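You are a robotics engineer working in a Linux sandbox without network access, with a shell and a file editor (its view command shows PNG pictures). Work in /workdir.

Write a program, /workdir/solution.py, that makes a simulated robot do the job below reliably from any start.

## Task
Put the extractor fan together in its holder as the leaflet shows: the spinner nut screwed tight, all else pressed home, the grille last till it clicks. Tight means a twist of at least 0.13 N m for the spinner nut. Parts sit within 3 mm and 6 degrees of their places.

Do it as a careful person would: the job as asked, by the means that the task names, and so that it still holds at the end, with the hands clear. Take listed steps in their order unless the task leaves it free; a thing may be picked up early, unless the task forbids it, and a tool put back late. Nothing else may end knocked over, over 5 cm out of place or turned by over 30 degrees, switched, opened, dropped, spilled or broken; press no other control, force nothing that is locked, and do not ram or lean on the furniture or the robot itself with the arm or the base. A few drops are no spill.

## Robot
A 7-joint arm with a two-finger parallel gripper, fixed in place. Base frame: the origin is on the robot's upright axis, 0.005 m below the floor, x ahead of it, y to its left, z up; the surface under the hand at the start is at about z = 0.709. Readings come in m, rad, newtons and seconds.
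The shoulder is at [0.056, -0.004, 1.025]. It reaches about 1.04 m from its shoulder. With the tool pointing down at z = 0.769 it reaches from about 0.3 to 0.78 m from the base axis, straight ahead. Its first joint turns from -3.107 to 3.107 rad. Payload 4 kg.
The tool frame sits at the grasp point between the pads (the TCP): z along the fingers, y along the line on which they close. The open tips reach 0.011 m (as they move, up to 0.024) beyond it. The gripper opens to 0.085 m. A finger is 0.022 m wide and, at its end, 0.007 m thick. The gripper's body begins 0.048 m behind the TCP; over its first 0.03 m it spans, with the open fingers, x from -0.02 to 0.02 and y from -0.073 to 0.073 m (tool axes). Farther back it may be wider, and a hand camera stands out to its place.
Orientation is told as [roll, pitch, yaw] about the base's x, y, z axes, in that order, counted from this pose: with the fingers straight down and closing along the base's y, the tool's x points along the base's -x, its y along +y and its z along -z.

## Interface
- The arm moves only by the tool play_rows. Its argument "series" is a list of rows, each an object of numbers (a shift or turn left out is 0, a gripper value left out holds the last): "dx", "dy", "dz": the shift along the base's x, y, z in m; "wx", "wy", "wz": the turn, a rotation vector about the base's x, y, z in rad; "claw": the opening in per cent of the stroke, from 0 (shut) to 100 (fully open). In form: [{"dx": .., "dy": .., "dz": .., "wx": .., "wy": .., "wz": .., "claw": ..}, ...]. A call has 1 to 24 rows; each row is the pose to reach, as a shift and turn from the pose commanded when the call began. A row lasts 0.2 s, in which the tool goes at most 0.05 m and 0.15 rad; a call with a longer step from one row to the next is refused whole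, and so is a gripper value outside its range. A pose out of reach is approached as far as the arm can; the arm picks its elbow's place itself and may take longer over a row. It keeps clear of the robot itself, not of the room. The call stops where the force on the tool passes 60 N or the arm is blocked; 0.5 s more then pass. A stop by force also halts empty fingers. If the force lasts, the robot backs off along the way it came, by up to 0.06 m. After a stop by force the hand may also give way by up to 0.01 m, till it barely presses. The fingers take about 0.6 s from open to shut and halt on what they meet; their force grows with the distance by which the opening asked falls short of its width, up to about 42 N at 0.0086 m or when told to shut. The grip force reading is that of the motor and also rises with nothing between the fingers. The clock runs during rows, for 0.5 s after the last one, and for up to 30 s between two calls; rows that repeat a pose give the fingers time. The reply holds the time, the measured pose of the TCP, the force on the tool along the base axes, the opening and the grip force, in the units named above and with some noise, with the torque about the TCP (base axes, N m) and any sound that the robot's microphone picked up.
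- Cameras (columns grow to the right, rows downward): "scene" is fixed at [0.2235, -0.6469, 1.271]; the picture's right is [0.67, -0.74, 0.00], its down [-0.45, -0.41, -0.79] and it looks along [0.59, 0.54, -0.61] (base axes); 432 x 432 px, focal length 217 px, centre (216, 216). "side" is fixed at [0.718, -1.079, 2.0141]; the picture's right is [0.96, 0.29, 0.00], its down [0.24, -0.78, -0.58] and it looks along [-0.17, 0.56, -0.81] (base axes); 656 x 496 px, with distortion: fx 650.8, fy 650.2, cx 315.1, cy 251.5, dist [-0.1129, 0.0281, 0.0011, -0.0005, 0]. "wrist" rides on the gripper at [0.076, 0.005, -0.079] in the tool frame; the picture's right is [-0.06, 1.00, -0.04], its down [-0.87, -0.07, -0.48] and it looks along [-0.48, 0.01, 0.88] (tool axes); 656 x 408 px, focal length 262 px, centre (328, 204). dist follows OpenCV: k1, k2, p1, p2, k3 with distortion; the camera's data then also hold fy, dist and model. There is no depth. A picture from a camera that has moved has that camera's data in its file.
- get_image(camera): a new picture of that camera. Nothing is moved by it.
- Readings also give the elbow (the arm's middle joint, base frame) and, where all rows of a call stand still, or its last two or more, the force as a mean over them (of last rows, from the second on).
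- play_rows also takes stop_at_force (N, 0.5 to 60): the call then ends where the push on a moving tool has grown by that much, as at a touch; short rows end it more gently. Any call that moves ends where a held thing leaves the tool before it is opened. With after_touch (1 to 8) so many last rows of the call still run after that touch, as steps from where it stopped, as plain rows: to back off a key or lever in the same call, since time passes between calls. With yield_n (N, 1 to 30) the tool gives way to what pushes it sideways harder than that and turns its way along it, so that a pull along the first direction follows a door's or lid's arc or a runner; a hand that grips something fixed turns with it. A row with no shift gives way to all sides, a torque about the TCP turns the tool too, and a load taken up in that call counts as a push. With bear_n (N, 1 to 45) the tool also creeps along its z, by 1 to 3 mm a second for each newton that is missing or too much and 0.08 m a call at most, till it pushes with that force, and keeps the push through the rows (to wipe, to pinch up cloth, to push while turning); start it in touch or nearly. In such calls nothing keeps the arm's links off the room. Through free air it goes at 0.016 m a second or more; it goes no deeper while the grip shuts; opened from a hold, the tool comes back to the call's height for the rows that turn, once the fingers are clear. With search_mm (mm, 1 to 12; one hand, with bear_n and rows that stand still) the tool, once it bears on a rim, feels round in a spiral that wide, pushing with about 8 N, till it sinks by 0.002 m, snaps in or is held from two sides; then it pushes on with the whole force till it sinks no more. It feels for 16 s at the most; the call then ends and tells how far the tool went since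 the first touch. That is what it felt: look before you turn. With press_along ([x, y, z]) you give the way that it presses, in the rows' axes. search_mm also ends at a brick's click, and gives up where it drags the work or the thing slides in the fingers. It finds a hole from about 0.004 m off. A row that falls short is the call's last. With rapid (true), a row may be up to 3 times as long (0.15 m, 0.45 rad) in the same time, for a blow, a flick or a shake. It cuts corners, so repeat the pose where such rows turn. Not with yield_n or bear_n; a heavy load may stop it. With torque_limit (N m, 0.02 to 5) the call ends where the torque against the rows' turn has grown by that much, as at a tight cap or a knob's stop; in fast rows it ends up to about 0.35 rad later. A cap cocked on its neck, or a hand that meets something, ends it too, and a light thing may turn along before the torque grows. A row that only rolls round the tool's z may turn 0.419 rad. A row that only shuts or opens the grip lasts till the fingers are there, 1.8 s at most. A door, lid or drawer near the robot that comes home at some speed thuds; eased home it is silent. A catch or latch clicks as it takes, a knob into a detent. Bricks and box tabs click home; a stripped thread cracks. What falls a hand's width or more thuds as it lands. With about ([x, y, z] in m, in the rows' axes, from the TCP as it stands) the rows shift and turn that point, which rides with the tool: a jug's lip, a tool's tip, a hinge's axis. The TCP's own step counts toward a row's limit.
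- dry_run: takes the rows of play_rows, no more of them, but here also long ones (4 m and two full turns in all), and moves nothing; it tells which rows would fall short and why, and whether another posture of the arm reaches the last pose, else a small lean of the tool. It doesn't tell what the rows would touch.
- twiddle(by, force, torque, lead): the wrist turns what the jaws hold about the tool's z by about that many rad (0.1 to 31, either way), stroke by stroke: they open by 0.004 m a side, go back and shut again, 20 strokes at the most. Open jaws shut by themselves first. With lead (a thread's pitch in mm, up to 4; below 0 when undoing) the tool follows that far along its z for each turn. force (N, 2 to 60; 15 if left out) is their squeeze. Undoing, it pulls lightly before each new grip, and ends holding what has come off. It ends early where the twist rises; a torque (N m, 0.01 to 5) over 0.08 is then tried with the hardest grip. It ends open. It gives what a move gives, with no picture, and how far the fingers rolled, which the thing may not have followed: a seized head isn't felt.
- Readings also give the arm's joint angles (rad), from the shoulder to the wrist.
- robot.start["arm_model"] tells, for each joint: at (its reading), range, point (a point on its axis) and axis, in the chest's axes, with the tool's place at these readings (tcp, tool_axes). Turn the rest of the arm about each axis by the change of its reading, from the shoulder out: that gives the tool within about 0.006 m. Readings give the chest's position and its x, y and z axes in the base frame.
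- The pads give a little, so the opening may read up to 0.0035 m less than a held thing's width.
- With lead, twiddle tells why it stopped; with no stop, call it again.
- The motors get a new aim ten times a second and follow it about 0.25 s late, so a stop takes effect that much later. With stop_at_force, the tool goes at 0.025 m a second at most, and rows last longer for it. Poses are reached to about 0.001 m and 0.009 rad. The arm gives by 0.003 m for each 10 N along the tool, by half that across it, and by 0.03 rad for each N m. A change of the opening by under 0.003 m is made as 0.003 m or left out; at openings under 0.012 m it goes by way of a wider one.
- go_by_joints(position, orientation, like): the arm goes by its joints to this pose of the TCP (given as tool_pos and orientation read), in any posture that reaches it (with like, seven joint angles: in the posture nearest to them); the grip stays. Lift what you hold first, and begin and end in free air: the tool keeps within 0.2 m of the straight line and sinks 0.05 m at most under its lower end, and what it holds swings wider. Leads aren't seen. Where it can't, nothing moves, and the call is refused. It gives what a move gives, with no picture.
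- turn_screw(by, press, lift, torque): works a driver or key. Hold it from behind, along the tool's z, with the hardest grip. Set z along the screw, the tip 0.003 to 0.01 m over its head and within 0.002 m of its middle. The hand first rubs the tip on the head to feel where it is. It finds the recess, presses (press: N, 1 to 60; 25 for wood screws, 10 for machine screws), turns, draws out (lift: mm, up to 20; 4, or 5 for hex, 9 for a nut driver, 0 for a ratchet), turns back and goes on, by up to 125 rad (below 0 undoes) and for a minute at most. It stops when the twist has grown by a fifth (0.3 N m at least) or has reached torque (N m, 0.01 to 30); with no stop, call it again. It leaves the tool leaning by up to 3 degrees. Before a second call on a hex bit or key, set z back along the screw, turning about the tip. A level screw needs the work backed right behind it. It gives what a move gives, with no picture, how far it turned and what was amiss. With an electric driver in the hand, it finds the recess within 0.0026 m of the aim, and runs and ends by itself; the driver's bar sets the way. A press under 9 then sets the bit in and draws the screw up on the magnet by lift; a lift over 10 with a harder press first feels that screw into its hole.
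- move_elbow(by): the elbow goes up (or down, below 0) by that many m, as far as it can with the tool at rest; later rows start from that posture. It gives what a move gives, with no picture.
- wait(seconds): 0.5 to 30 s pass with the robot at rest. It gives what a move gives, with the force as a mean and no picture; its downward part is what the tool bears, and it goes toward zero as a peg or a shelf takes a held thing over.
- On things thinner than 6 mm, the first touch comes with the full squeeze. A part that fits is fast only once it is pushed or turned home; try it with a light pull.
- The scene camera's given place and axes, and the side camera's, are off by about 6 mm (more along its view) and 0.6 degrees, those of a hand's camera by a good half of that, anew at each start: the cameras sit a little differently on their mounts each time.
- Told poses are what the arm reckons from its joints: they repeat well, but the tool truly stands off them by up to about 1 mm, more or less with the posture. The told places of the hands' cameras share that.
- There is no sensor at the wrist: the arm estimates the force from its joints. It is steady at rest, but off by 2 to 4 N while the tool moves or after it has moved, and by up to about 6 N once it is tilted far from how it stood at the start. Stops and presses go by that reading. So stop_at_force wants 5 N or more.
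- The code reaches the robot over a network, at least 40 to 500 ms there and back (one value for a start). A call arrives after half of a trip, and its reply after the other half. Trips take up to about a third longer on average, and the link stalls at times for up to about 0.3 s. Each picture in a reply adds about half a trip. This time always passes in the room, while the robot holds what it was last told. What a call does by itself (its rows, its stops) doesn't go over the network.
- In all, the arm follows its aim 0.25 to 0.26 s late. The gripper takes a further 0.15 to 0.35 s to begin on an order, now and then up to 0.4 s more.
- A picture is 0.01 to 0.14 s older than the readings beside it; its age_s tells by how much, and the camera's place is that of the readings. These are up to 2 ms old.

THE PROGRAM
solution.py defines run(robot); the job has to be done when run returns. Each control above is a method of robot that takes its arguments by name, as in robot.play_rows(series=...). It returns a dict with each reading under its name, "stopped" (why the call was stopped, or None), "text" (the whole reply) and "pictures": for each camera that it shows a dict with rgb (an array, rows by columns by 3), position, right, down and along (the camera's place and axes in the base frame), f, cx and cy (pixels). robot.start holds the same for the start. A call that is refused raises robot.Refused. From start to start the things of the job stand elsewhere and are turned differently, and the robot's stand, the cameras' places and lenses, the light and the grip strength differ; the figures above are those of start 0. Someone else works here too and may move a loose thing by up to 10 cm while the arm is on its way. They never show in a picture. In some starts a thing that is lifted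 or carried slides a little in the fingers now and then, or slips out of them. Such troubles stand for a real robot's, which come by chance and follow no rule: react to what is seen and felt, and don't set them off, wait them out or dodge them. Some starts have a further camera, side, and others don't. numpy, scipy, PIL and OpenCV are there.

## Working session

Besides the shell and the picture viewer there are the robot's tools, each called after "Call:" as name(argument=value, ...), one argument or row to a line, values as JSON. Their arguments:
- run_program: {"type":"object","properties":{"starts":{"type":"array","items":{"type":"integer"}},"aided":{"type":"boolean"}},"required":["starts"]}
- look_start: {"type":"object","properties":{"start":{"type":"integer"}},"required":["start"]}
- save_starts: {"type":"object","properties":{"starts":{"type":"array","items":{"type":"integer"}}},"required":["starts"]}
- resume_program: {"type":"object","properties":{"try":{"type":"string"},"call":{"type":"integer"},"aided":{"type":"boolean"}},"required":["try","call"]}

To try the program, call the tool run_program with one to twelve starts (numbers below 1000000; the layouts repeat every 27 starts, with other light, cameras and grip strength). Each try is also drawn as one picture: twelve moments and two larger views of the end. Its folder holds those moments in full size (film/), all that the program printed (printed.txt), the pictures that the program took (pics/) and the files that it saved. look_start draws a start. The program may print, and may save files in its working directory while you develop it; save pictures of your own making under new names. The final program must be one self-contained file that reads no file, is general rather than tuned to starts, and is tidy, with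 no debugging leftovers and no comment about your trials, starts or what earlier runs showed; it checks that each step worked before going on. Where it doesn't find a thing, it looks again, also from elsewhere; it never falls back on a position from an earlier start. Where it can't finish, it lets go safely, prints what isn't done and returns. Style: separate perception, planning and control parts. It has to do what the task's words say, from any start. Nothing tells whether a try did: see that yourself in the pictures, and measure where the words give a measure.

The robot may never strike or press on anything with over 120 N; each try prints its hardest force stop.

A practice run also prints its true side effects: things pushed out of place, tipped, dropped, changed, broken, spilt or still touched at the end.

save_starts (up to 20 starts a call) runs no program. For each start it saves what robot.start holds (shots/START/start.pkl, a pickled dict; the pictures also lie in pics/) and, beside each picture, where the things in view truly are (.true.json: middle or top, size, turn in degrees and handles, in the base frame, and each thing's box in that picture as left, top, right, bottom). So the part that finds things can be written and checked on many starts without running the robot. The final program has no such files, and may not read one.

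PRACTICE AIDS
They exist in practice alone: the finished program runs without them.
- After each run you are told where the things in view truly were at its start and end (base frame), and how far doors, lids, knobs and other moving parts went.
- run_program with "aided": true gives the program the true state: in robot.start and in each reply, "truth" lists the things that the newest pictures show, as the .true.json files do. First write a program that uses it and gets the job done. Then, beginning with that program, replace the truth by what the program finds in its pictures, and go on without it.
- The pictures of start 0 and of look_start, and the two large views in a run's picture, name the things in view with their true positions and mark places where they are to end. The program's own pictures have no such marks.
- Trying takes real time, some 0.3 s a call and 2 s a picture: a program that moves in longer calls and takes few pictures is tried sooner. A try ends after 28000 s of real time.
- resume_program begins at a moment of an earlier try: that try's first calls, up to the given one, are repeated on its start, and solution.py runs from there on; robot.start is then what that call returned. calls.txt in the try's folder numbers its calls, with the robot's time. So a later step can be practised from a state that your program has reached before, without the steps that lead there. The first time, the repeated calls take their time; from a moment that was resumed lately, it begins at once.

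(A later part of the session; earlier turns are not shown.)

```bash
cd /workdir && cat src/a_head.py src/b_models.py
```

```text
"""Assemble the extractor fan in its holder, in the order of the leaflet.

Sections: geometry, models, perception, planning, control, and the job itself.
Poses are 4 x 4 matrices in the base frame; lengths are metres unless marked as mm.
"""
import itertools
import re
from contextlib import suppress
from copy import copy
from dataclasses import dataclass, field
from functools import cached_property, lru_cache

import cv2
import numpy as np
from scipy.ndimage import gaussian_filter, maximum_filter
from scipy.optimize import least_squares
from scipy.spatial.transform import Rotation


class Setback(Exception):
    """A step did not work out; the job looks afresh and tries again."""


class Impasse(Exception):
    """The job cannot go on."""


class Refusal(Setback):
    """The robot would not carry out a call."""


# ======================================================================================
# Geometry
# ======================================================================================

MM = 0.001
X, Y, Z = np.eye(3)
TOOL_DOWN = np.diag([-1.0, 1.0, -1.0, 1.0])


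def frame(axes=None, origin=(0, 0, 0)):
    pose = np.eye(4)
    if axes is not None:
        pose[:3, :3] = axes
    pose[:3, 3] = origin
    return pose


def shift(vector):
    return frame(origin=vector)


def turn(rotvec):
    return frame(cv2.Rodrigues(np.asarray(rotvec, float))[0])


def rotvec_of(pose):
    return Rotation.from_matrix(pose[:3, :3]).as_rotvec()


def inverse(pose):
    return np.linalg.inv(pose)


def apply(pose, points):
    return np.asarray(points) @ pose[:3, :3].T + pose[:3, 3]


def norm(vectors):
    return np.linalg.norm(vectors, axis=-1)


def unit(vectors):
    return vectors / np.maximum(norm(vectors), 1e-12)[..., None]


def wrap(angle, period=2 * np.pi):
    return (angle + period / 2) % period - period / 2


def heading(vector):
    return float(np.arctan2(vector[1], vector[0]))


def angle_between(a, b):
    return float(np.arccos(np.clip(a @ b, -1, 1)))


def turned(pose, rotvec, pivot=None):
    """The pose turned about a base-frame axis through the pivot (its own origin by default)."""
    pivot = pose[:3, 3] if pivot is None else pivot
    return shift(pivot) @ turn(rotvec) @ shift(-pivot) @ pose


def lifted(pose, rise):
    return shift(rise * Z) @ pose


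def apart(a, b):
    """Distance and angle between two poses."""
    return float(norm(a[:3, 3] - b[:3, 3])), float(norm(rotvec_of(a @ inverse(b))))


class Block:
    """A box, given by its half sizes and its pose."""

    def __init__(self, half, pose):
        self.half, self.pose, self.round = np.asarray(half, float), pose, False

    def distance(self, points):
        excess = np.abs((points - self.pose[:3, 3]) @ self.pose[:3, :3]) - self.half
        return norm(np.maximum(excess, 0)) + np.minimum(excess.max(-1), 0)

    def rings(self):
        corners = np.array([[1, 1, 1], [-1, 1, 1], [-1, -1, 1], [1, -1, 1]]) * self.half
        return apply(self.pose, corners * [1, 1, -1]), apply(self.pose, corners)


class Drum:
    """An upright cylinder or blunt cone."""

    def __init__(self, radii, levels, at):
        self.radii, self.levels, self.at, self.round = radii, levels, np.asarray(at, float), True

    def distance(self, points):
        z = points[..., 2]
        out = norm(points[..., :2] - self.at) - np.interp(z, self.levels, self.radii)
        over = np.maximum(self.levels[0] - z, z - self.levels[1])
        return np.hypot(np.maximum(out, 0), np.maximum(over, 0)) + np.minimum(np.maximum(out, over), 0)

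    def rings(self):
        angles = np.linspace(0, 2 * np.pi, 40, endpoint=False)
        circle = np.c_[np.cos(angles), np.sin(angles), 0 * angles]
        return [circle * r + [*self.at, z] for r, z in zip(self.radii, self.levels)]


class Shape:
    """Solids less holes. The bulk is further shapes that take up room, but show no edges to go by."""

    def __init__(self, solids, holes=(), bulk=()):
        self.solids, self.holes, self.bulk = list(solids), list(holes), list(bulk)

    def distance(self, points):
        """Signed distance of the points from the surface."""
        distance = np.min([piece.distance(points) for piece in self.solids], axis=0)
        for hole in self.holes:
            distance = np.maximum(distance, -hole.distance(points))
        return np.min([distance] + [shape.distance(points) for shape in self.bulk], axis=0)

    @cached_property
    def corners(self):
        rings = [ring for piece in self.solids for ring in piece.rings()]
        return np.vstack(rings + [shape.corners for shape in self.bulk])

    @cached_property
    def radius(self):
        return float(norm(self.corners).max())

    @cached_property
    def edges(self):
        """Samples along the edges: points, directions, both faces' normals, and if creased."""
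        samples = []

        def add(start, end, first, second, creased):
            length = norm(end - start)
            count = max(1, round(length / max(2.5 * MM, length / 20)))
            for share in (np.arange(count) + 0.5) / count:
                samples.append((start + share * (end - start), unit(end - start), first, second, creased))

        for piece in self.solids + self.holes:
            low, high = piece.rings()
            solid = piece in self.solids
            sides = unit(np.cross(np.roll(low, -1, 0) - low, high - low)) * (1 if solid else -1)
            up = unit(high.mean(0) - low.mean(0))
            for i, side in enumerate(sides):
                for ring, face in ((high, up), (low, -up)):
                    if i % max(1, round(2.5 * MM / norm(ring[1] - ring[0]))) == 0 or not piece.round:
                        add(ring[i], ring[(i + 1) % len(sides)], side, face, True)
                if solid:
                    add(low[i], high[i], side, sides[i - 1], not piece.round)
        return [np.array(column) for column in zip(*samples)]

    @cached_property
    def skin(self):
        """Samples on the faces: points, normals, and the number of the solid that they lie on."""
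        samples = []
        for number, piece in enumerate(self.solids):
            low, high = piece.rings()
            up = unit(high.mean(0) - low.mean(0))
            for i in range(0, len(low), 4 if piece.round else 1):
                side = unit(np.cross(low[i] - low[i - 1], high[i] - low[i]))
                for across, share in itertools.product([0.5] if piece.round else [0.2, 0.5, 0.8], (0.3, 0.72)):
                    foot, top = (ring[i] + across * (ring[i - 1] - ring[i]) for ring in (low, high))
                    samples += [(low.mean(0) + share * (foot - low.mean(0)), -up, number),
                                (high.mean(0) + share * (top - high.mean(0)), up, number)]
                    if norm(top - foot) > 2.5 * MM or not piece.round:
                        samples.append((foot + share * (top - foot), side, number))
        points, normals, numbers = (np.array(column) for column in zip(*samples))
        outer = self.distance(points + 0.5 * MM * normals) > 0.3 * MM
        return points[outer], normals[outer], numbers[outer]

    def hides(self, points, eye, depth):
        """Whether the shape blocks the first stretch of the way from each point to the eye."""
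        steps = np.geomspace(1.2 * MM, depth, 18)
        probes = points[:, None] + unit(eye - points)[:, None] * steps[:, None]
        return (self.distance(probes) < -0.2 * MM).any(1)

    def visible_edges(self, eye):
        points, along, first, second, creased = self.edges
        one, other = ((eye - points) * first).sum(1) > 0, ((eye - points) * second).sum(1) > 0
        seen = np.flatnonzero((one != other) | (one & creased))
        seen = seen[~self.hides(points[seen], eye, self.radius)]
        return points[seen], along[seen]

    def visible_skin(self, eye):
        points, normals, numbers = self.skin
        seen = np.flatnonzero((unit(eye - points) * normals).sum(1) > 0.3)
        seen = seen[~self.hides(points[seen], eye, self.radius)]
        return points[seen], numbers[seen]


# ======================================================================================
# Models: the kit, the hand and the arm
# ======================================================================================

@dataclass(frozen=True)
class Part:
    """A part in mm of the kit's drawing. Its origin is the middle of its foot, z up as fitted."""
    name: str
    colours: tuple          # of its solids, the one that it is found by first
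    body: tuple             # length, width and height of its main body
    height: float
    seat: tuple             # where its origin ends, from the middle of the housing's plate
    entry: float            # how far it sinks from the mouth of its seat
    symmetry: int           # in how many turns about z it fits; 0 for any
    hold_width: float       # what the fingers close on for fitting it ...
    hold_above: float       # ... and the height on it that their tips stay above


MOTOR = Part("motor", ("orange", "metal"), (40, 40, 36), 70, (0, 0, -60), 19, 0, 6, 36)
IMPELLER = Part("impeller", ("grey",), (30, 30, 25), 25, (0, 0, -23), 33, 0, 30, 11)
NUT = Part("spinner nut", ("red",), (25.5, 25.5, 18), 18, (0, 0, 2), 8.5, 0, 25.5, 1)
TIMER = Part("timer module", ("blue",), (54, 16, 22), 22, (66.3, 0, 0), 7, 2, 16, 7.5)
TERMINAL = Part("terminal block", ("orange",), (40, 16, 19.5), 20, (-66.3, 0, 0), 7, 2, 16, 7.5)
CAPACITOR = Part("capacitor", ("black",), (34, 16, 22), 22, (0, 66.3, 0), 7, 2, 16, 7.5)
SENSOR = Part("humidity sensor", ("green",), (16, 16, 22), 22, (0, -66.3, 0), 7, 0, 16, 7.5)
GRILLE = Part("grille", ("white",), (176, 176, 28), 44, (0, 0, 0), 8, 4, 40, 28)
LEAFLET_ORDER = (MOTOR, IMPELLER, NUT, TIMER, TERMINAL, CAPACITOR, SENSOR, GRILLE)
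PLUG_INS = (TIMER, TERMINAL, CAPACITOR, SENSOR)
PLATE_HEIGHT = 65.2         # of the housing's plate over the table
HOLDER_HALF = 98
DUCT_RADIUS = 46.3
THREAD_PITCH = 1.25


def levelled(part, pose):
    """The pose, turned the least to an attitude in which the part can rest."""
    up = pose[2, :3]
    ups = [Z] if part is GRILLE else [Z, -Z]
    if part not in (IMPELLER, GRILLE):
        ups += [X, -X, Y, -Y] if part.symmetry else [turn(Z * heading(up))[:3, 0]]
    nearest = pose[:3, :3] @ max(ups, key=up.dot)
    return turned(pose, unit(np.cross(nearest, Z)) * angle_between(nearest, Z))


@dataclass(frozen=True)
class Kit:
    """The kit's shapes at a scale: metres per mm of the drawing, across and upwards."""
    wide: float = MM
    tall: float = MM

    def metres(self, points):
        return np.asarray(points, float) * (self.wide, self.wide, self.tall)

    def block(self, half_x, half_y, low, high, at=(0, 0)):
        return Block(self.metres((half_x, half_y, (high - low) / 2)),
                     shift(self.metres((*at, (low + high) / 2))))

    def drum(self, radius, low, high, at=(0, 0), top_radius=None):
        radii = (radius * self.wide, (top_radius or radius) * self.wide)
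        return Drum(radii, (low * self.tall, high * self.tall), np.multiply(at, self.wide))

    def seat(self, part):
        """The part's pose in the housing when it is home."""
        crosswise = part in (TIMER, TERMINAL)
        return shift(self.metres(part.seat)) @ turn(Z * np.pi / 2 * crosswise)

    def middle(self, part):
        return self.metres((0, 0, part.body[2] / 2))

    def span(self, part):
        """How far the part reaches from the middle of its body."""
        return float(norm(self.shape(part).corners - self.middle(part)).max())

    def resting(self, part, attitude, place):
        """The part's pose with that attitude, its middle over the place and its lowest point on it."""
        attitude = frame(attitude[:3, :3])
        lowest = apply(attitude, self.shape(part).corners)[:, 2].min()
        return shift(place - [*apply(attitude, self.middle(part))[:2], lowest]) @ attitude

    def socket(self, part, grow):
        half = np.array(part.body[:2]) / 2 + grow
        if part is SENSOR:
            return self.drum(half[0], 0, part.entry, part.seat[:2])
        return self.block(*(half if part is CAPACITOR else half[::-1]), 0, part.entry, part.seat[:2])

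    @cached_property
    def housing(self):
        """The housing in its holder; its edges are those of the sockets and the motor's cup."""
        solids = [self.socket(part, 3.4) for part in PLUG_INS] + [self.drum(23.4, -60, -41)]
        holes = [self.socket(part, 0.5) for part in PLUG_INS] + [self.drum(20.4, -60, -41)]
        rim = Shape([self.block(85.3, 85.3, 0, 7.7)], [self.block(82.5, 82.5, -9, 20)])
        holder = Shape([self.block(HOLDER_HALF, HOLDER_HALF, -PLATE_HEIGHT, 0)],
                       [self.drum(DUCT_RADIUS, -2 * PLATE_HEIGHT, PLATE_HEIGHT)])
        return Shape(solids, holes, bulk=[rim, holder])

    @lru_cache(maxsize=None)
    def shape(self, part):
        length, width, height = part.body
        if part is MOTOR:
            return Shape([self.drum(20, 11, 25), self.drum(20, 0, 11), self.drum(20, 25, 36), self.drum(2.7, 36, 70)])
        if part is IMPELLER:
            slope = self.metres((0, 7.9, 4.5))
            blade = shift(self.metres((29, 0, 6))) @ turn(X * np.arctan2(slope[2], slope[1]))
            blades = [Block((14 * self.wide, norm(slope), 0.7 * MM), turn(Z * k * np.pi / 3) @ blade)
                      for k in range(6)]
            return Shape([self.drum(15, 0, 24.5)] + blades, [self.drum(3.4, 0, 24.5)])
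        if part is NUT:
            return Shape([self.drum(12.8, 0, 12.8), self.drum(12.6, 12.8, 18, top_radius=7.2)], [self.drum(3.2, 0, 12)])
        if part is SENSOR:
            return Shape([self.drum(7.9, 0, 20), self.drum(7.9, 20, 21.2, top_radius=6.8), self.drum(4.7, 21.2, 22)])
        if part is GRILLE:
            return Shape([self.block(88, 88, 0, 28)], bulk=[Shape([self.drum(20, 28, 44)])])
        return Shape([self.block(length / 2, width / 2, 0, height)])


FULL_GAP = 0.0852
PAD_HALF_WIDTH = 0.011
PAD_GIVE = 0.4 * MM
JOINT_STIFFNESS = np.array([850, 850, 850, 850, 350, 350, 350])     # N m per radian
TOOL_GIVE = np.array([0.15, 0.15, 0.3]) * MM                        # per newton, pointing down


def tool_axes(yaw, pitch=0.0):
    """The tool pointing down, then pitched about its closing axis; the camera is opposite the yaw."""
    return turn(Z * yaw) @ turn(Y * pitch) @ TOOL_DOWN


def tip_reach(gap):
    """How far the fingertips stand beyond the TCP: they swing on links."""
    return float(np.sqrt(0.0575 ** 2 - (gap / 2 - 0.0057) ** 2)) - 0.033


def hand_blocks(gap):
    """Boxes round fingers, body, cameras and wrist in the tool frame; the pads come first."""
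    tip, side = tip_reach(gap), gap / 2

    def link(start, end, half_width, half_thickness):
        start, end = np.array([0, *start]), np.array([0, *end])
        along = unit(end - start)
        return Block((half_width, half_thickness, norm(end - start) / 2 + half_thickness),
                     frame(np.c_[X, np.cross(along, X), along], (start + end) / 2))

    pivot, knuckle = (side + 0.0075, tip - 0.0445), (side + 0.0255, tip - 0.051)
    swing = np.arctan2(pivot[1] + 0.0775, pivot[0] - 0.0132) - 0.99
    crank = (0.0306 + 0.0317 * np.cos(swing), -0.0835 + 0.0317 * np.sin(swing))
    finger = [link((side + 0.0037, tip - 0.0037), (side + 0.0037, tip - 0.034), PAD_HALF_WIDTH, 0.0037),
              link((side + 0.008, tip - 0.018), (side + 0.013, tip - 0.042), 0.008, 0.005),
              link(pivot, knuckle, 0.0135, 0.0065), link((0.0132, -0.0775), pivot, 0.0195, 0.0065),
              link(knuckle, crank, 0.0135, 0.0065)]
    blocks = [Block(piece.half, half_turn @ piece.pose)
              for piece in finger for half_turn in (np.eye(4), turn(Z * np.pi))]
    body = [((0.030, 0.040, 0.014), (0, 0, -0.079)), ((0.038, 0.038, 0.028), (0, 0, -0.120)),
            ((0.018, 0.019, 0.018), (0.086, 0, -0.092)), ((0.030, 0.046, 0.016), (0.050, 0, -0.160)),
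            ((0.011, 0.020, 0.019), (-0.047, 0, -0.121)), ((0.044, 0.044, 0.105), (0, 0, -0.250))]
    return blocks + [Block(half, shift(centre)) for half, centre in body]


@lru_cache(maxsize=None)
def hand_points(gap_mm):
    """Points on the hand's surface, and the room to leave round each of them."""
    points, room = [], []
    for index, block in enumerate(hand_blocks(gap_mm * MM)):
        spacing, margin = (0.006, 0.001) if index < 4 else (0.012, 0.003) if index < 10 else (0.02, 0.006)
        axes = [np.linspace(-1, 1, int(np.ceil(2 * half / spacing)) + 1) for half in block.half]
        grid = np.array(list(itertools.product(*axes)))
        grid = grid[np.abs(grid).max(1) == 1]
        points.append(apply(block.pose, grid * block.half))
        room.append(np.full(len(grid), margin))
    return np.vstack(points), np.concatenate(room)


class Kinematics:
    """The arm with its elbow straight up: tells which tool poses it takes comfortably."""

    def __init__(self, start):
        model = start["arm_model"]
        joints = np.array(model["point"]) + start["chest position"]
        self.shoulder = np.array([*joints[0, :2], joints[1, 2]])
        self.upper, self.fore = norm(joints[3] - self.shoulder), norm(joints[5] - joints[3])
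        self.hand = norm(np.add(model["tcp"], start["chest position"]) - joints[5])
        self.limits = np.array(model["range"])[:, 1]
        self.chain = list(zip(joints, np.array(model["axis"]), model["at"]))
        self.first_tool = frame(np.transpose(model["tool_axes"]), np.add(model["tcp"], start["chest position"]))

    def tool_at(self, angles):
        tool = self.first_tool
        for (point, axis, first), angle in zip(self.chain[::-1], angles[::-1]):
            tool = turned(tool, axis * (angle - first), point)
        return tool

    def azimuth(self, point):
        return heading(point[:2] - self.shoulder[:2])

    def wrist(self, tool):
        return tool[:3, 3] - self.hand * tool[:3, 2] - self.shoulder

    def slack(self, tool):
        """How much farther the arm could stretch."""
        return self.upper + self.fore - 0.006 - norm(self.wrist(tool))

    def posture(self, tool):
        """Joint angles for the pose, or None if it is out of reach or near a joint's limit."""
        wrist = self.wrist(tool)
        span = norm(wrist)
        if self.slack(tool) < 0 or span < 0.28 or norm(wrist[:2]) < 0.2:
            return None
        bend = np.arccos((span ** 2 - self.upper ** 2 - self.fore ** 2) / (2 * self.upper * self.fore))
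        lean = np.arccos(wrist[2] / span) - np.arcsin(self.fore * np.sin(bend) / span)
        rest = inverse(turn(Z * heading(wrist)) @ turn(Y * (lean + bend))) @ tool
        roll = np.arctan2(rest[1, 2], rest[0, 2])
        pitch = np.arccos(np.clip(rest[2, 2], -1, 1))
        spin = np.arctan2(rest[2, 1], -rest[2, 0]) + np.pi
        if abs(roll) > 1.9:
            roll, pitch, spin = wrap(roll + np.pi), -pitch, spin + np.pi
        angles = np.array([heading(wrist), lean, 0, bend, -roll, pitch, wrap(-spin)])
        return angles if abs(pitch) > 0.2 and (np.abs(angles) < self.limits - (0, 0, 0, 0, 0.2, 0.06, 0.35)).all() else None

    def jacobian(self, angles):
        """For each joint, the TCP's shift and turn per radian."""
        here = self.tool_at(angles)
        nudged = (self.tool_at(angles + step) for step in 1e-4 * np.eye(7))
        return np.array([[*(pose - here)[:3, 3], *rotvec_of(pose @ inverse(here))] for pose in nudged]) / 1e-4

    def give(self, angles, force):
        """The shift and turn by which the springy arm lets a force push the TCP off its aim."""
        jacobian = self.jacobian(angles)
        bent = (jacobian[:, :3] @ force / JOINT_STIFFNESS) @ jacobian
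        return bent[:3] + TOOL_GIVE * force, bent[3:]

    def shifted(self, angles, offset):
        """The joint angles, changed at shoulder and elbow so as to shift the TCP by the offset."""
        goal = self.tool_at(angles)[:3, 3] + offset
        for _ in range(4):
            slopes = self.jacobian(angles)[:, :3] * np.c_[[1, 1, 0, 1, 0, 0, 0]]
            step = slopes @ np.linalg.solve(slopes.T @ slopes + 3e-3 * np.eye(3), goal - self.tool_at(angles)[:3, 3])
            angles = np.clip(angles + step, 0.05 - self.limits, self.limits - 0.05)
        return angles

    def route(self, start, goal, depth=3):
        """Postures to go by, so that the tool neither dips nor swings wide between them."""
        path = np.array([self.tool_at(angles)[:3, 3] for angles in np.linspace(start, goal, 9)])
        stray = path - np.linspace(path[0], path[-1], 9)
        wide = norm(stray).max() > 0.05 + 0.15 * norm(path[-1] - path[0])
        if depth == 0 or (path[:, 2].min() > path[[0, -1], 2].min() - 0.015 and not wide):
            return [goal]
        middle = self.shifted((start + goal) / 2, -stray[4])
        return self.route(start, middle, depth - 1) + self.route(middle, goal, depth - 1)
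```

```bash
cd /workdir && cat src/d_planning.py src/e_control.py
```

```text
# ======================================================================================
# Planning
# ======================================================================================

SIGHT = np.array([-np.sin(0.35), 0, np.cos(0.35)])      # from the camera past the fingertips, in tool axes
HOVER = 0.055
DETOURS = (((), 0), ((0.5,), 0.04), ((0,), 0.05), ((0, 1), 0.05),      # where on a way to rise, and how far
           ((0, 0.5, 1), 0.1), ((0, 0.3, 0.7, 1), 0.17))


@dataclass
class Move:
    """Take a part and bring it to the target pose."""
    approach: np.ndarray    # the tool in the part's frame before the fingers shut ...
    hold: np.ndarray        # ... and once the pads have squared the part up
    width: float
    opening: float
    target: np.ndarray
    mounts: bool = False


def flips_needed(pose):
    return round(angle_between(pose[:3, 2], Z) / (np.pi / 2))


class Planner:
    """Chooses poses for looking, gripping and putting down that are in reach and touch nothing."""

    def __init__(self, kinematics, scene, eye):
        self.kinematics, self.scene, self.eye = kinematics, scene, eye
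        self.failed_grips = []

    @property
    def travel_level(self):
        """The height over which nothing stands but the backdrop."""
        return self.scene.housing[2, 3] + 22 * self.scene.kit.tall + 0.018

    def clearance(self, points, poses):
        """Each point's distance, up to 3 cm, from the backdrop and the scene with the parts at the poses."""
        table = self.scene.table
        over_backdrop = points[:, 2] - table.level - table.values(self.scene.backdrop, points)
        return np.minimum(over_backdrop, self.scene.distance(points, poses))

    def hand_fits(self, tool, gap, poses, margin=0.0):
        points, room = hand_points(round(gap / MM))
        return bool((self.clearance(apply(tool, points), poses) > room + margin).all())

    def reaches(self, tool, rise):
        return all(self.kinematics.posture(lifted(tool, height)) is not None for height in (0, rise))

    def way(self, joints, goal, gap, load=None):
        """Postures that lead from the joint angles to the goal pose, with the hand and its load clear."""
        end, poses = self.kinematics.posture(goal), self.scene.poses()
        if end is None:
            raise Setback("a pose is out of reach")

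        def room(angles):
            points = hand_points(round(gap / MM))[0]
            points = points if load is None else np.vstack([points, load])
            return self.clearance(apply(self.kinematics.tool_at(angles), points), poses).min()

        needed, ways = min(0.015, room(joints) - 0.003, room(end) - 0.003), []
        for shares, rise in DETOURS:
            stops = [joints] + [self.kinematics.shifted(joints + s * (end - joints), rise * Z) for s in shares] + [end]
            postures = [angles for leg in zip(stops, stops[1:]) for angles in self.kinematics.route(*leg)]
            path = [angles for a, b in zip([joints] + postures, postures)
                    for angles in np.linspace(a, b, 3 + int(np.abs(b - a) @ (30, 30, 15, 20, 10, 10, 4)))]
            ways.append((min(map(room, path)), postures))
            if ways[-1][0] > needed:
                break
        return max(ways, key=lambda way: way[0])[1]

    def viewpoint(self, target, direction, distance, joints, yaws=None):
        """A tool pose from which the camera sees the target from about that direction and distance."""
        options = []
        for yaw, pitch in itertools.product(np.arange(24) * np.pi / 12 if yaws is None else yaws, np.arange(-0.5, 0.85, 0.1)):
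            axes = tool_axes(yaw, pitch)
            sight, eye = axes[:3, :3] @ SIGHT, axes[:3, :3] @ self.eye
            lowest = apply(axes, hand_points(85)[0])[:, 2].min()
            length = max(distance, (self.travel_level - lowest + eye[2] - target[2]) / -sight[2])
            tool = shift(target - length * sight - eye) @ axes
            if (angles := self.kinematics.posture(tool)) is not None:
                cost = angle_between(sight, direction) + 0.04 * np.abs(angles - joints).sum() + length - distance
                options.append((cost, tool, target - np.outer(np.arange(0.02, 0.2, 0.01), sight)))
        if options:
            costs, tools, rays = (np.array(column) for column in zip(*options))
            hidden = self.scene.kit.housing.distance(apply(inverse(self.scene.housing), rays)).min(1) < 0.01
            for tool in tools[np.argsort(costs + 0.6 * hidden)]:
                if self.hand_fits(tool, FULL_GAP, self.scene.poses(), 0.008):
                    return tool
        raise Setback("there is no way to look at it")

    def poke(self, point, gap, yaws):
        """A tool pose with the fingertips pressing on the point, as upright as the arm's reach allows."""
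        for pitch, yaw in itertools.product((0, 0.15, -0.15, 0.3, -0.3, 0.45, -0.45, 0.6, -0.6), yaws):
            tool = shift(point) @ tool_axes(yaw, pitch) @ shift((np.sign(pitch) * PAD_HALF_WIDTH, 0, PAD_GIVE - tip_reach(gap)))
            if self.reaches(tool, HOVER) and self.hand_fits(lifted(tool, 5 * MM), gap, self.scene.poses()):
                return tool
        raise Setback("the fingertips cannot get there")

    def next_move(self, part):
        """The first of the fewest moves that get a loose part into its seat. One that lies askew goes by the table."""
        seatings = self.seatings(part)

        def first_move(pose, restagings):
            flips = flips_needed(levelled(part, pose))
            if flips > restagings:
                return None
            if restagings == 0:
                return self.mounting(part, pose, seatings)
            moves = itertools.islice(self.restagings(part, pose, flips == restagings), 60)
            return next((move for move in moves if first_move(move.target, restagings - 1)), None)

        pose = self.scene.loose[part]
        straight = part is GRILLE or self.scene.on_table(part, pose) or self.scene.in_mouth(part, pose)
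        for count in (0, 1, 2, 3) if straight else (1, 2, 3, 0):
            if best := first_move(pose, count):
                return best
        raise Setback("there is no way to take it")

    def opening(self, part, pose, hold, width, plays=(0.018, 0.011, 0.006)):
        """The widest gap at which the hand can come down round the part at the pose, or None."""
        poses = {**self.scene.poses(), part: pose}
        for gap in (min(width + play, FULL_GAP) for play in plays):
            if all(self.hand_fits(lifted(pose @ hold, rise), gap, poses) for rise in (0, 0.008, 0.016)):
                return gap
        return None

    def opening_to_take(self, part, pose, hold, width):
        """The gap with which to take the part by that hold, or None if the hand cannot or has failed to."""
        tool = pose @ hold
        failed = any(np.less(apart(tool, grip), (0.008, 0.15)).all() for grip in self.failed_grips)
        return self.opening(part, pose, hold, width) if self.reaches(tool, HOVER) and not failed else None

    def seats_well(self, part, seat, hold, width):
        rise = self.travel_level - seat[2, 3]
        return self.reaches(seat @ hold, rise) and self.opening(part, seat, hold, width, [0.007]) is not None

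    def seatings(self, part):
        """The holds and seat poses of the plainest kind that works: straight down across the part, if it can."""
        kit, boxy = self.scene.kit, part.symmetry == 2
        seats = [self.scene.seat(part) @ turn(Z * angle) for angle in np.linspace(0, 2 * np.pi, part.symmetry or 12, endpoint=False)]
        for lean, lengthwise in itertools.product((0, 0.15, 0.3, 0.45) if part is not NUT else [0], range(1 + boxy)):
            width = (part.body[0] if lengthwise else part.hold_width) * kit.wide
            tips = part.hold_above * kit.tall + 2.2 * MM + PAD_HALF_WIDTH * np.sin(lean)
            holds = [shift(tips * Z) @ tool_axes(step * np.pi / 12, pitch) @ shift(-tip_reach(width) * Z)
                     for step in range(6 * lengthwise, 24, 12 if boxy else 1) for pitch in {lean, -lean}]
            if any(self.seats_well(part, seats[0], hold, width) for hold in holds):
                return [(hold, width, seat) for hold in holds for seat in seats]
        raise Setback("the hand cannot get to its seat")

    def mounting(self, part, pose, seatings):
        """The move of an upright part to its seat in which the hand turns least, or None."""
        def cost(seating):
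            tools = pose @ seating[0], seating[2] @ seating[0]
            first, last = (wrap(heading(tool[:, 0]) - self.kinematics.azimuth(tool[:, 3])) for tool in tools)
            return 1.5 * abs(first - last) + abs(last)

        openings = {}
        for hold, width, seat in sorted(seatings, key=cost):
            if id(hold) not in openings:
                openings[id(hold)] = self.opening_to_take(part, pose, hold, width)
            if openings[id(hold)] and self.seats_well(part, seat, hold, width):
                return Move(hold, hold, width, openings[id(hold)], seat, mounts=True)
        return None

    def pinches(self, part, pose):
        """Ways to close the fingers level on the resting part: the direction, the width, and how far off its middle."""
        sizes, middle = self.scene.kit.metres(part.body), np.zeros(3)
        if part.symmetry == 2:
            level = [k for k in range(3) if abs(pose[2, k]) < 0.5]
            return [(sign * pose[:3, k], sizes[k], share * sizes[0] * X) for k in level for sign in (1, -1)
                    for share in ((0, 0.33, -0.33) if k and 0 in level else [0])]
        if flips_needed(pose) == 1:
            ways = [(unit(np.cross(pose[:3, 2], Z)), sizes[0], middle)]
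            ways += [(pose[:3, 2], sizes[2], pose[2, :3] * 0.015 * (part is MOTOR))]
            return [(sign * across, width, aside) for across, width, aside in ways for sign in (1, -1)]
        width = part.hold_width * self.scene.kit.wide if part is GRILLE else sizes[0]
        return [(turn(Z * k * np.pi / 6)[:3, 0], width, middle) for k in range(12)]

    def hold_for(self, part, axes, width, aside, ups):
        """The hold with those axes in the part's frame, as deep as the fingertips may go with each way up."""
        kit = self.scene.kit
        tips = kit.middle(part) + aside + 0.007 * axes[:, 2]
        for up in ups:
            floor = part.hold_above * kit.tall if part in (IMPELLER, GRILLE) else (kit.shape(part).corners @ up).min()
            least = floor + 2 * MM + PAD_HALF_WIDTH * abs(axes[:, 0] @ up) + (width / 2 + 0.013) * abs(axes[:, 1] @ up)
            tips = tips + up * max(0.0, least - tips @ up)
        return frame(axes, tips - tip_reach(width) * axes[:, 2])

    def slants(self, part, pose, across, width):
        """Turns of the hand off a pinch that the pads will undo as they shut: for cramped places."""
        if part in (IMPELLER, GRILLE):
            return []
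        height = np.ptp(apply(pose, self.scene.kit.shape(part).corners)[:, 2])
        rolls = [roll for roll in (0.13, -0.13, 0.26, -0.26) if (width + 0.013) * abs(roll) < height - 6 * MM]
        skews = (0.25, -0.25, 0.5, -0.5) if width < 1.2 * self.scene.kit.span(part) else ()
        return [roll * np.cross(across, Z) for roll in rolls] + [skew * Z for skew in skews]

    def restagings(self, part, pose, flipping):
        """Moves that put the part on a free spot, if flipping a quarter turn nearer to upright; the best first."""
        grips, level = [], levelled(part, pose)
        to_part, middle = level[:3, :3].T, self.scene.kit.middle(part)
        backs = [0] if self.scene.on_table(part, pose) else (0, 3 * MM, 6 * MM)
        pitches = (0.48, 0.62, 0.95, 1.09) if flipping else (0, 0.2, 0.35, 0.5, 0.65, 0.8, 0.95, 1.1)
        for (across, width, aside), side in itertools.product(self.pinches(part, level), (1, -1)):
            attitude = turn(-side * flipping * across * np.pi / 2) @ level
            on_end = part.symmetry == 2 and abs(attitude[2, 0]) > 0.5
            if flipping and (flips_needed(attitude) >= flips_needed(level) or on_end):
                continue
            slants = [np.zeros(3)] + ([] if flipping else self.slants(part, level, across, width))
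            for pitch, slant, back in itertools.product(pitches, slants, backs):
                axes = turn(slant) @ tool_axes(heading(across) - np.pi / 2, side * pitch)
                approach = self.hold_for(part, to_part @ axes[:3, :3], width, aside, (level[2, :3], attitude[2, :3]))
                approach = approach @ shift(-back * Z)
                hold = turned(approach, -to_part @ slant, middle + aside)
                cost = pitch + 8 * norm(slant) + 4 * width + 30 * norm(aside) + 100 * back
                grips.append((cost, approach, hold, width, attitude))
        for _, approach, hold, width, attitude in sorted(grips, key=lambda grip: grip[0]):
            if opening := self.opening_to_take(part, pose, approach, width):
                for target in itertools.islice(self.set_downs(part, attitude, hold, width, pose @ approach), 20):
                    yield Move(approach, hold, width, opening, target)

    def barest_spot(self):
        """The spot in easy reach that is farthest from anything that is not table."""
        table = self.scene.table
        easy = np.abs(norm(table.cells[..., :2] - self.kinematics.shoulder[:2]) - 0.48) < 0.11
        room = cv2.distanceTransform(np.uint8(grown(grown(table.empty, 1), -1)), cv2.DIST_L2, 3)
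        return table.cells[easy][room[easy].argmax()]

    def free_spots(self, part, near):
        """Spots on the table in easy reach with room round them, the best first."""
        scene, table = self.scene, self.scene.table
        cells = table.cells[::5, ::5].reshape(-1, 3)
        inland = cv2.distanceTransform(np.uint8(table.top & (scene.backdrop == 0)), cv2.DIST_L2, 3)
        things = [(scene.kit.housing, scene.housing)]
        things += [(scene.kit.shape(other), pose) for other, pose in scene.loose.items() if other is not part]
        room = np.min([shape.distance(apply(inverse(pose), cells + 0.008 * Z)) for shape, pose in things], 0)
        room = np.minimum(room, table.values(inland, cells) * table.CELL) - scene.kit.span(part)
        radius = norm(cells[:, :2] - self.kinematics.shoulder[:2])
        costs = norm(cells[:, :2] - near[:2]) + 5 * np.maximum(0.06 - room, 0) + 3 * np.maximum(abs(radius - 0.5) - 0.1, 0)
        spots = []
        for index in np.argsort(costs):
            if room[index] > 0.012 and len(spots) < 8 and all(norm(cells[index] - spot) > 0.05 for spot in spots):
                spots.append(cells[index])
        return spots

    def set_downs(self, part, attitude, hold, width, tool):
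        """Poses on the table in that attitude, but for the yaw, to which the part can go from the tool pose."""
        start = self.kinematics.posture(tool)
        for spot in self.free_spots(part, tool[:3, 3]):
            targets = [self.scene.kit.resting(part, turn(Z * k * np.pi / 6) @ attitude, spot) for k in range(12)]
            targets = [target for target in targets if self.reaches(target @ hold, HOVER)]
            if start is not None:
                targets.sort(key=lambda target: np.abs(self.kinematics.posture(target @ hold) - start).sum())
            yield from (target for target in targets if self.opening(part, target, hold, width, [0.014]))


# ======================================================================================
# Control
# ======================================================================================

class Arm:
    """Motions of the arm and the fingers, with the newest readings."""

    def __init__(self, robot):
        self.robot = robot
        self.kinematics = Kinematics(robot.start)
        self.sounds = []
        self.held_gap = None
        self.read(robot.start)
        self.camera = inverse(self.pose) @ camera_of(robot.start["pictures"]["wrist"])

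    def read(self, reply):
        axes = Rotation.from_euler("xyz", reply["orientation"]).as_matrix()
        self.pose = frame(axes, reply["tool_pos"]) @ TOOL_DOWN
        self.joints = np.array(reply["joint angles"])
        self.force = np.array(reply["force"])
        self.gap = reply["finger_gap"]
        self.stopped = reply["stopped"]
        self.sounds += re.findall(r"heard: (.*)", reply["text"])

    @property
    def height(self):
        return self.pose[2, 3]

    def call(self, control, **arguments):
        try:
            reply = getattr(self.robot, control)(**arguments)
        except self.robot.Refused as refusal:
            raise Refusal(f"{control} was refused: {refusal}") from None
        self.read(reply)
        if self.held_gap and (self.gap < 0.4 * self.held_gap or "left the tool" in (self.stopped or "")):
            self.held_gap = None
            raise Setback("it left the fingers")
        return reply

    def move_by(self, offset=(0, 0, 0), rotvec=(0, 0, 0), step=0.035, turn_step=0.12, gap=None, **options):
        """Go in a straight line, at a step per row. Tells whether something stopped the move."""
        motion = np.r_[offset, rotvec]
        count = max(1, int(np.ceil(max(norm(motion[:3]) / step, norm(motion[3:]) / turn_step))))
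        claw = {} if gap is None else {"claw": float(np.clip(100 * gap / FULL_GAP, 0, 100))}
        for done in range(0, count, 24):
            rows = [dict(zip(("dx", "dy", "dz", "wx", "wy", "wz"), (motion * (row + 1) / count).tolist()), **claw)
                    for row in range(min(24, count - done))]
            self.call("play_rows", series=rows, **options)
            if self.stopped:
                return True
        return False

    def move_to(self, target, share=1.0, **options):
        offset, rotvec = target[:3, 3] - self.pose[:3, 3], rotvec_of(target @ inverse(self.pose))
        return self.move_by(share * offset, share * rotvec, **options)

    def expect_at(self, target, tolerance=0.004):
        distance, angle = apart(self.pose, target)
        if distance > tolerance or angle > 0.06:
            raise Setback(f"the hand ended {distance / MM:.0f} mm short of its aim")

    def settle_at(self, target, tolerance=0.35 * MM):
        """Close in on a pose in free air. Small moves overshoot, so each goes part of the way."""
        for _ in range(4):
            if norm(self.pose[:2, 3] - target[:2, 3]) < tolerance and apart(self.pose, target)[1] < 0.008:
                return
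            self.move_to(target, share=0.5 if apart(self.pose, target)[0] < 2 * MM else 1.0)

    def swing(self, postures, target):
        """Go by the joints through the postures; the last of them is that of the target pose."""
        for angles in postures[:-1]:
            self.swing_to(angles, self.kinematics.tool_at(angles))
        self.swing_to(postures[-1], target)

    def swing_to(self, angles, pose, splits=3):
        """One move by the joints, or its two halves if the robot finds no way for the whole."""
        orientation = Rotation.from_matrix((pose @ TOOL_DOWN)[:3, :3]).as_euler("xyz")
        try:
            self.call("go_by_joints", position=pose[:3, 3].tolist(), orientation=orientation.tolist(),
                      like=angles.tolist())
        except Refusal:
            if not splits:
                raise
            middle = (self.joints + angles) / 2
            self.swing_to(middle, self.kinematics.tool_at(middle), splits - 1)
            self.swing_to(angles, pose, splits - 1)
        self.expect_at(pose, 0.02)

    def feel_down(self, depth, force=6, step=0.002):
        """Go down until something pushes back that hard. Tells whether anything did."""
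        return self.move_by(-depth * Z, step=step, stop_at_force=force)

    def add_load(self, force):
        """Move the aim so that the force on the blocked tool grows by that much."""
        self.move_by(*self.kinematics.give(self.joints, -force), step=0.005)

    def press_down(self, force, unloaded):
        """Push straight down, harder and harder, up to that force."""
        for _ in range(10):
            lack = force * Z - (self.force - unloaded)
            if lack[2] < 2.5:
                return
            self.add_load(np.clip(lack * (0.7, 0.7, 1), -11, 11))

    def press_hard(self, unloaded):
        """Push down firmly, and then, until something has snapped, as hard as the robot will."""
        self.press_down(30, unloaded)
        for _ in range(3):
            before = self.height
            if not self.heard_snap():
                self.call("play_rows", series=[{"dz": 0.0}] * 8, bear_n=45, press_along=[0, 0, -1])
            if self.height > before - 1.5 * MM:
                return

    def heard_snap(self):
        return any("snap" in sound or "click" in sound for sound in self.sounds)

    def feel_round(self, push, radius_mm):
        """Bear down and feel round in a spiral for a hole."""
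        self.call("play_rows", series=[{"dz": 0.0}] * 2, bear_n=push, search_mm=radius_mm, press_along=[0, 0, -1])

    def ease_off(self, unloaded):
        """Give way to what pushes on the hand, until the force is near its unloaded reading."""
        for _ in range(5):
            push = self.force - unloaded - 2 * Z
            if norm(push) < 4.5:
                return
            self.add_load(-0.7 * push)

    def set_gap(self, gap):
        self.held_gap = None
        self.move_by(gap=gap)

    def grip(self, width):
        """Shut the fingers on something of about that width."""
        self.set_gap(0)
        if abs(self.gap - width) > max(2.5 * MM, 0.12 * width):
            raise Setback(f"the fingers shut to {self.gap / MM:.1f} mm instead of {width / MM:.1f} mm")
        self.held_gap = self.gap

    def picture(self):
        return self.robot.get_image(camera="wrist")["pictures"]["wrist"]
```

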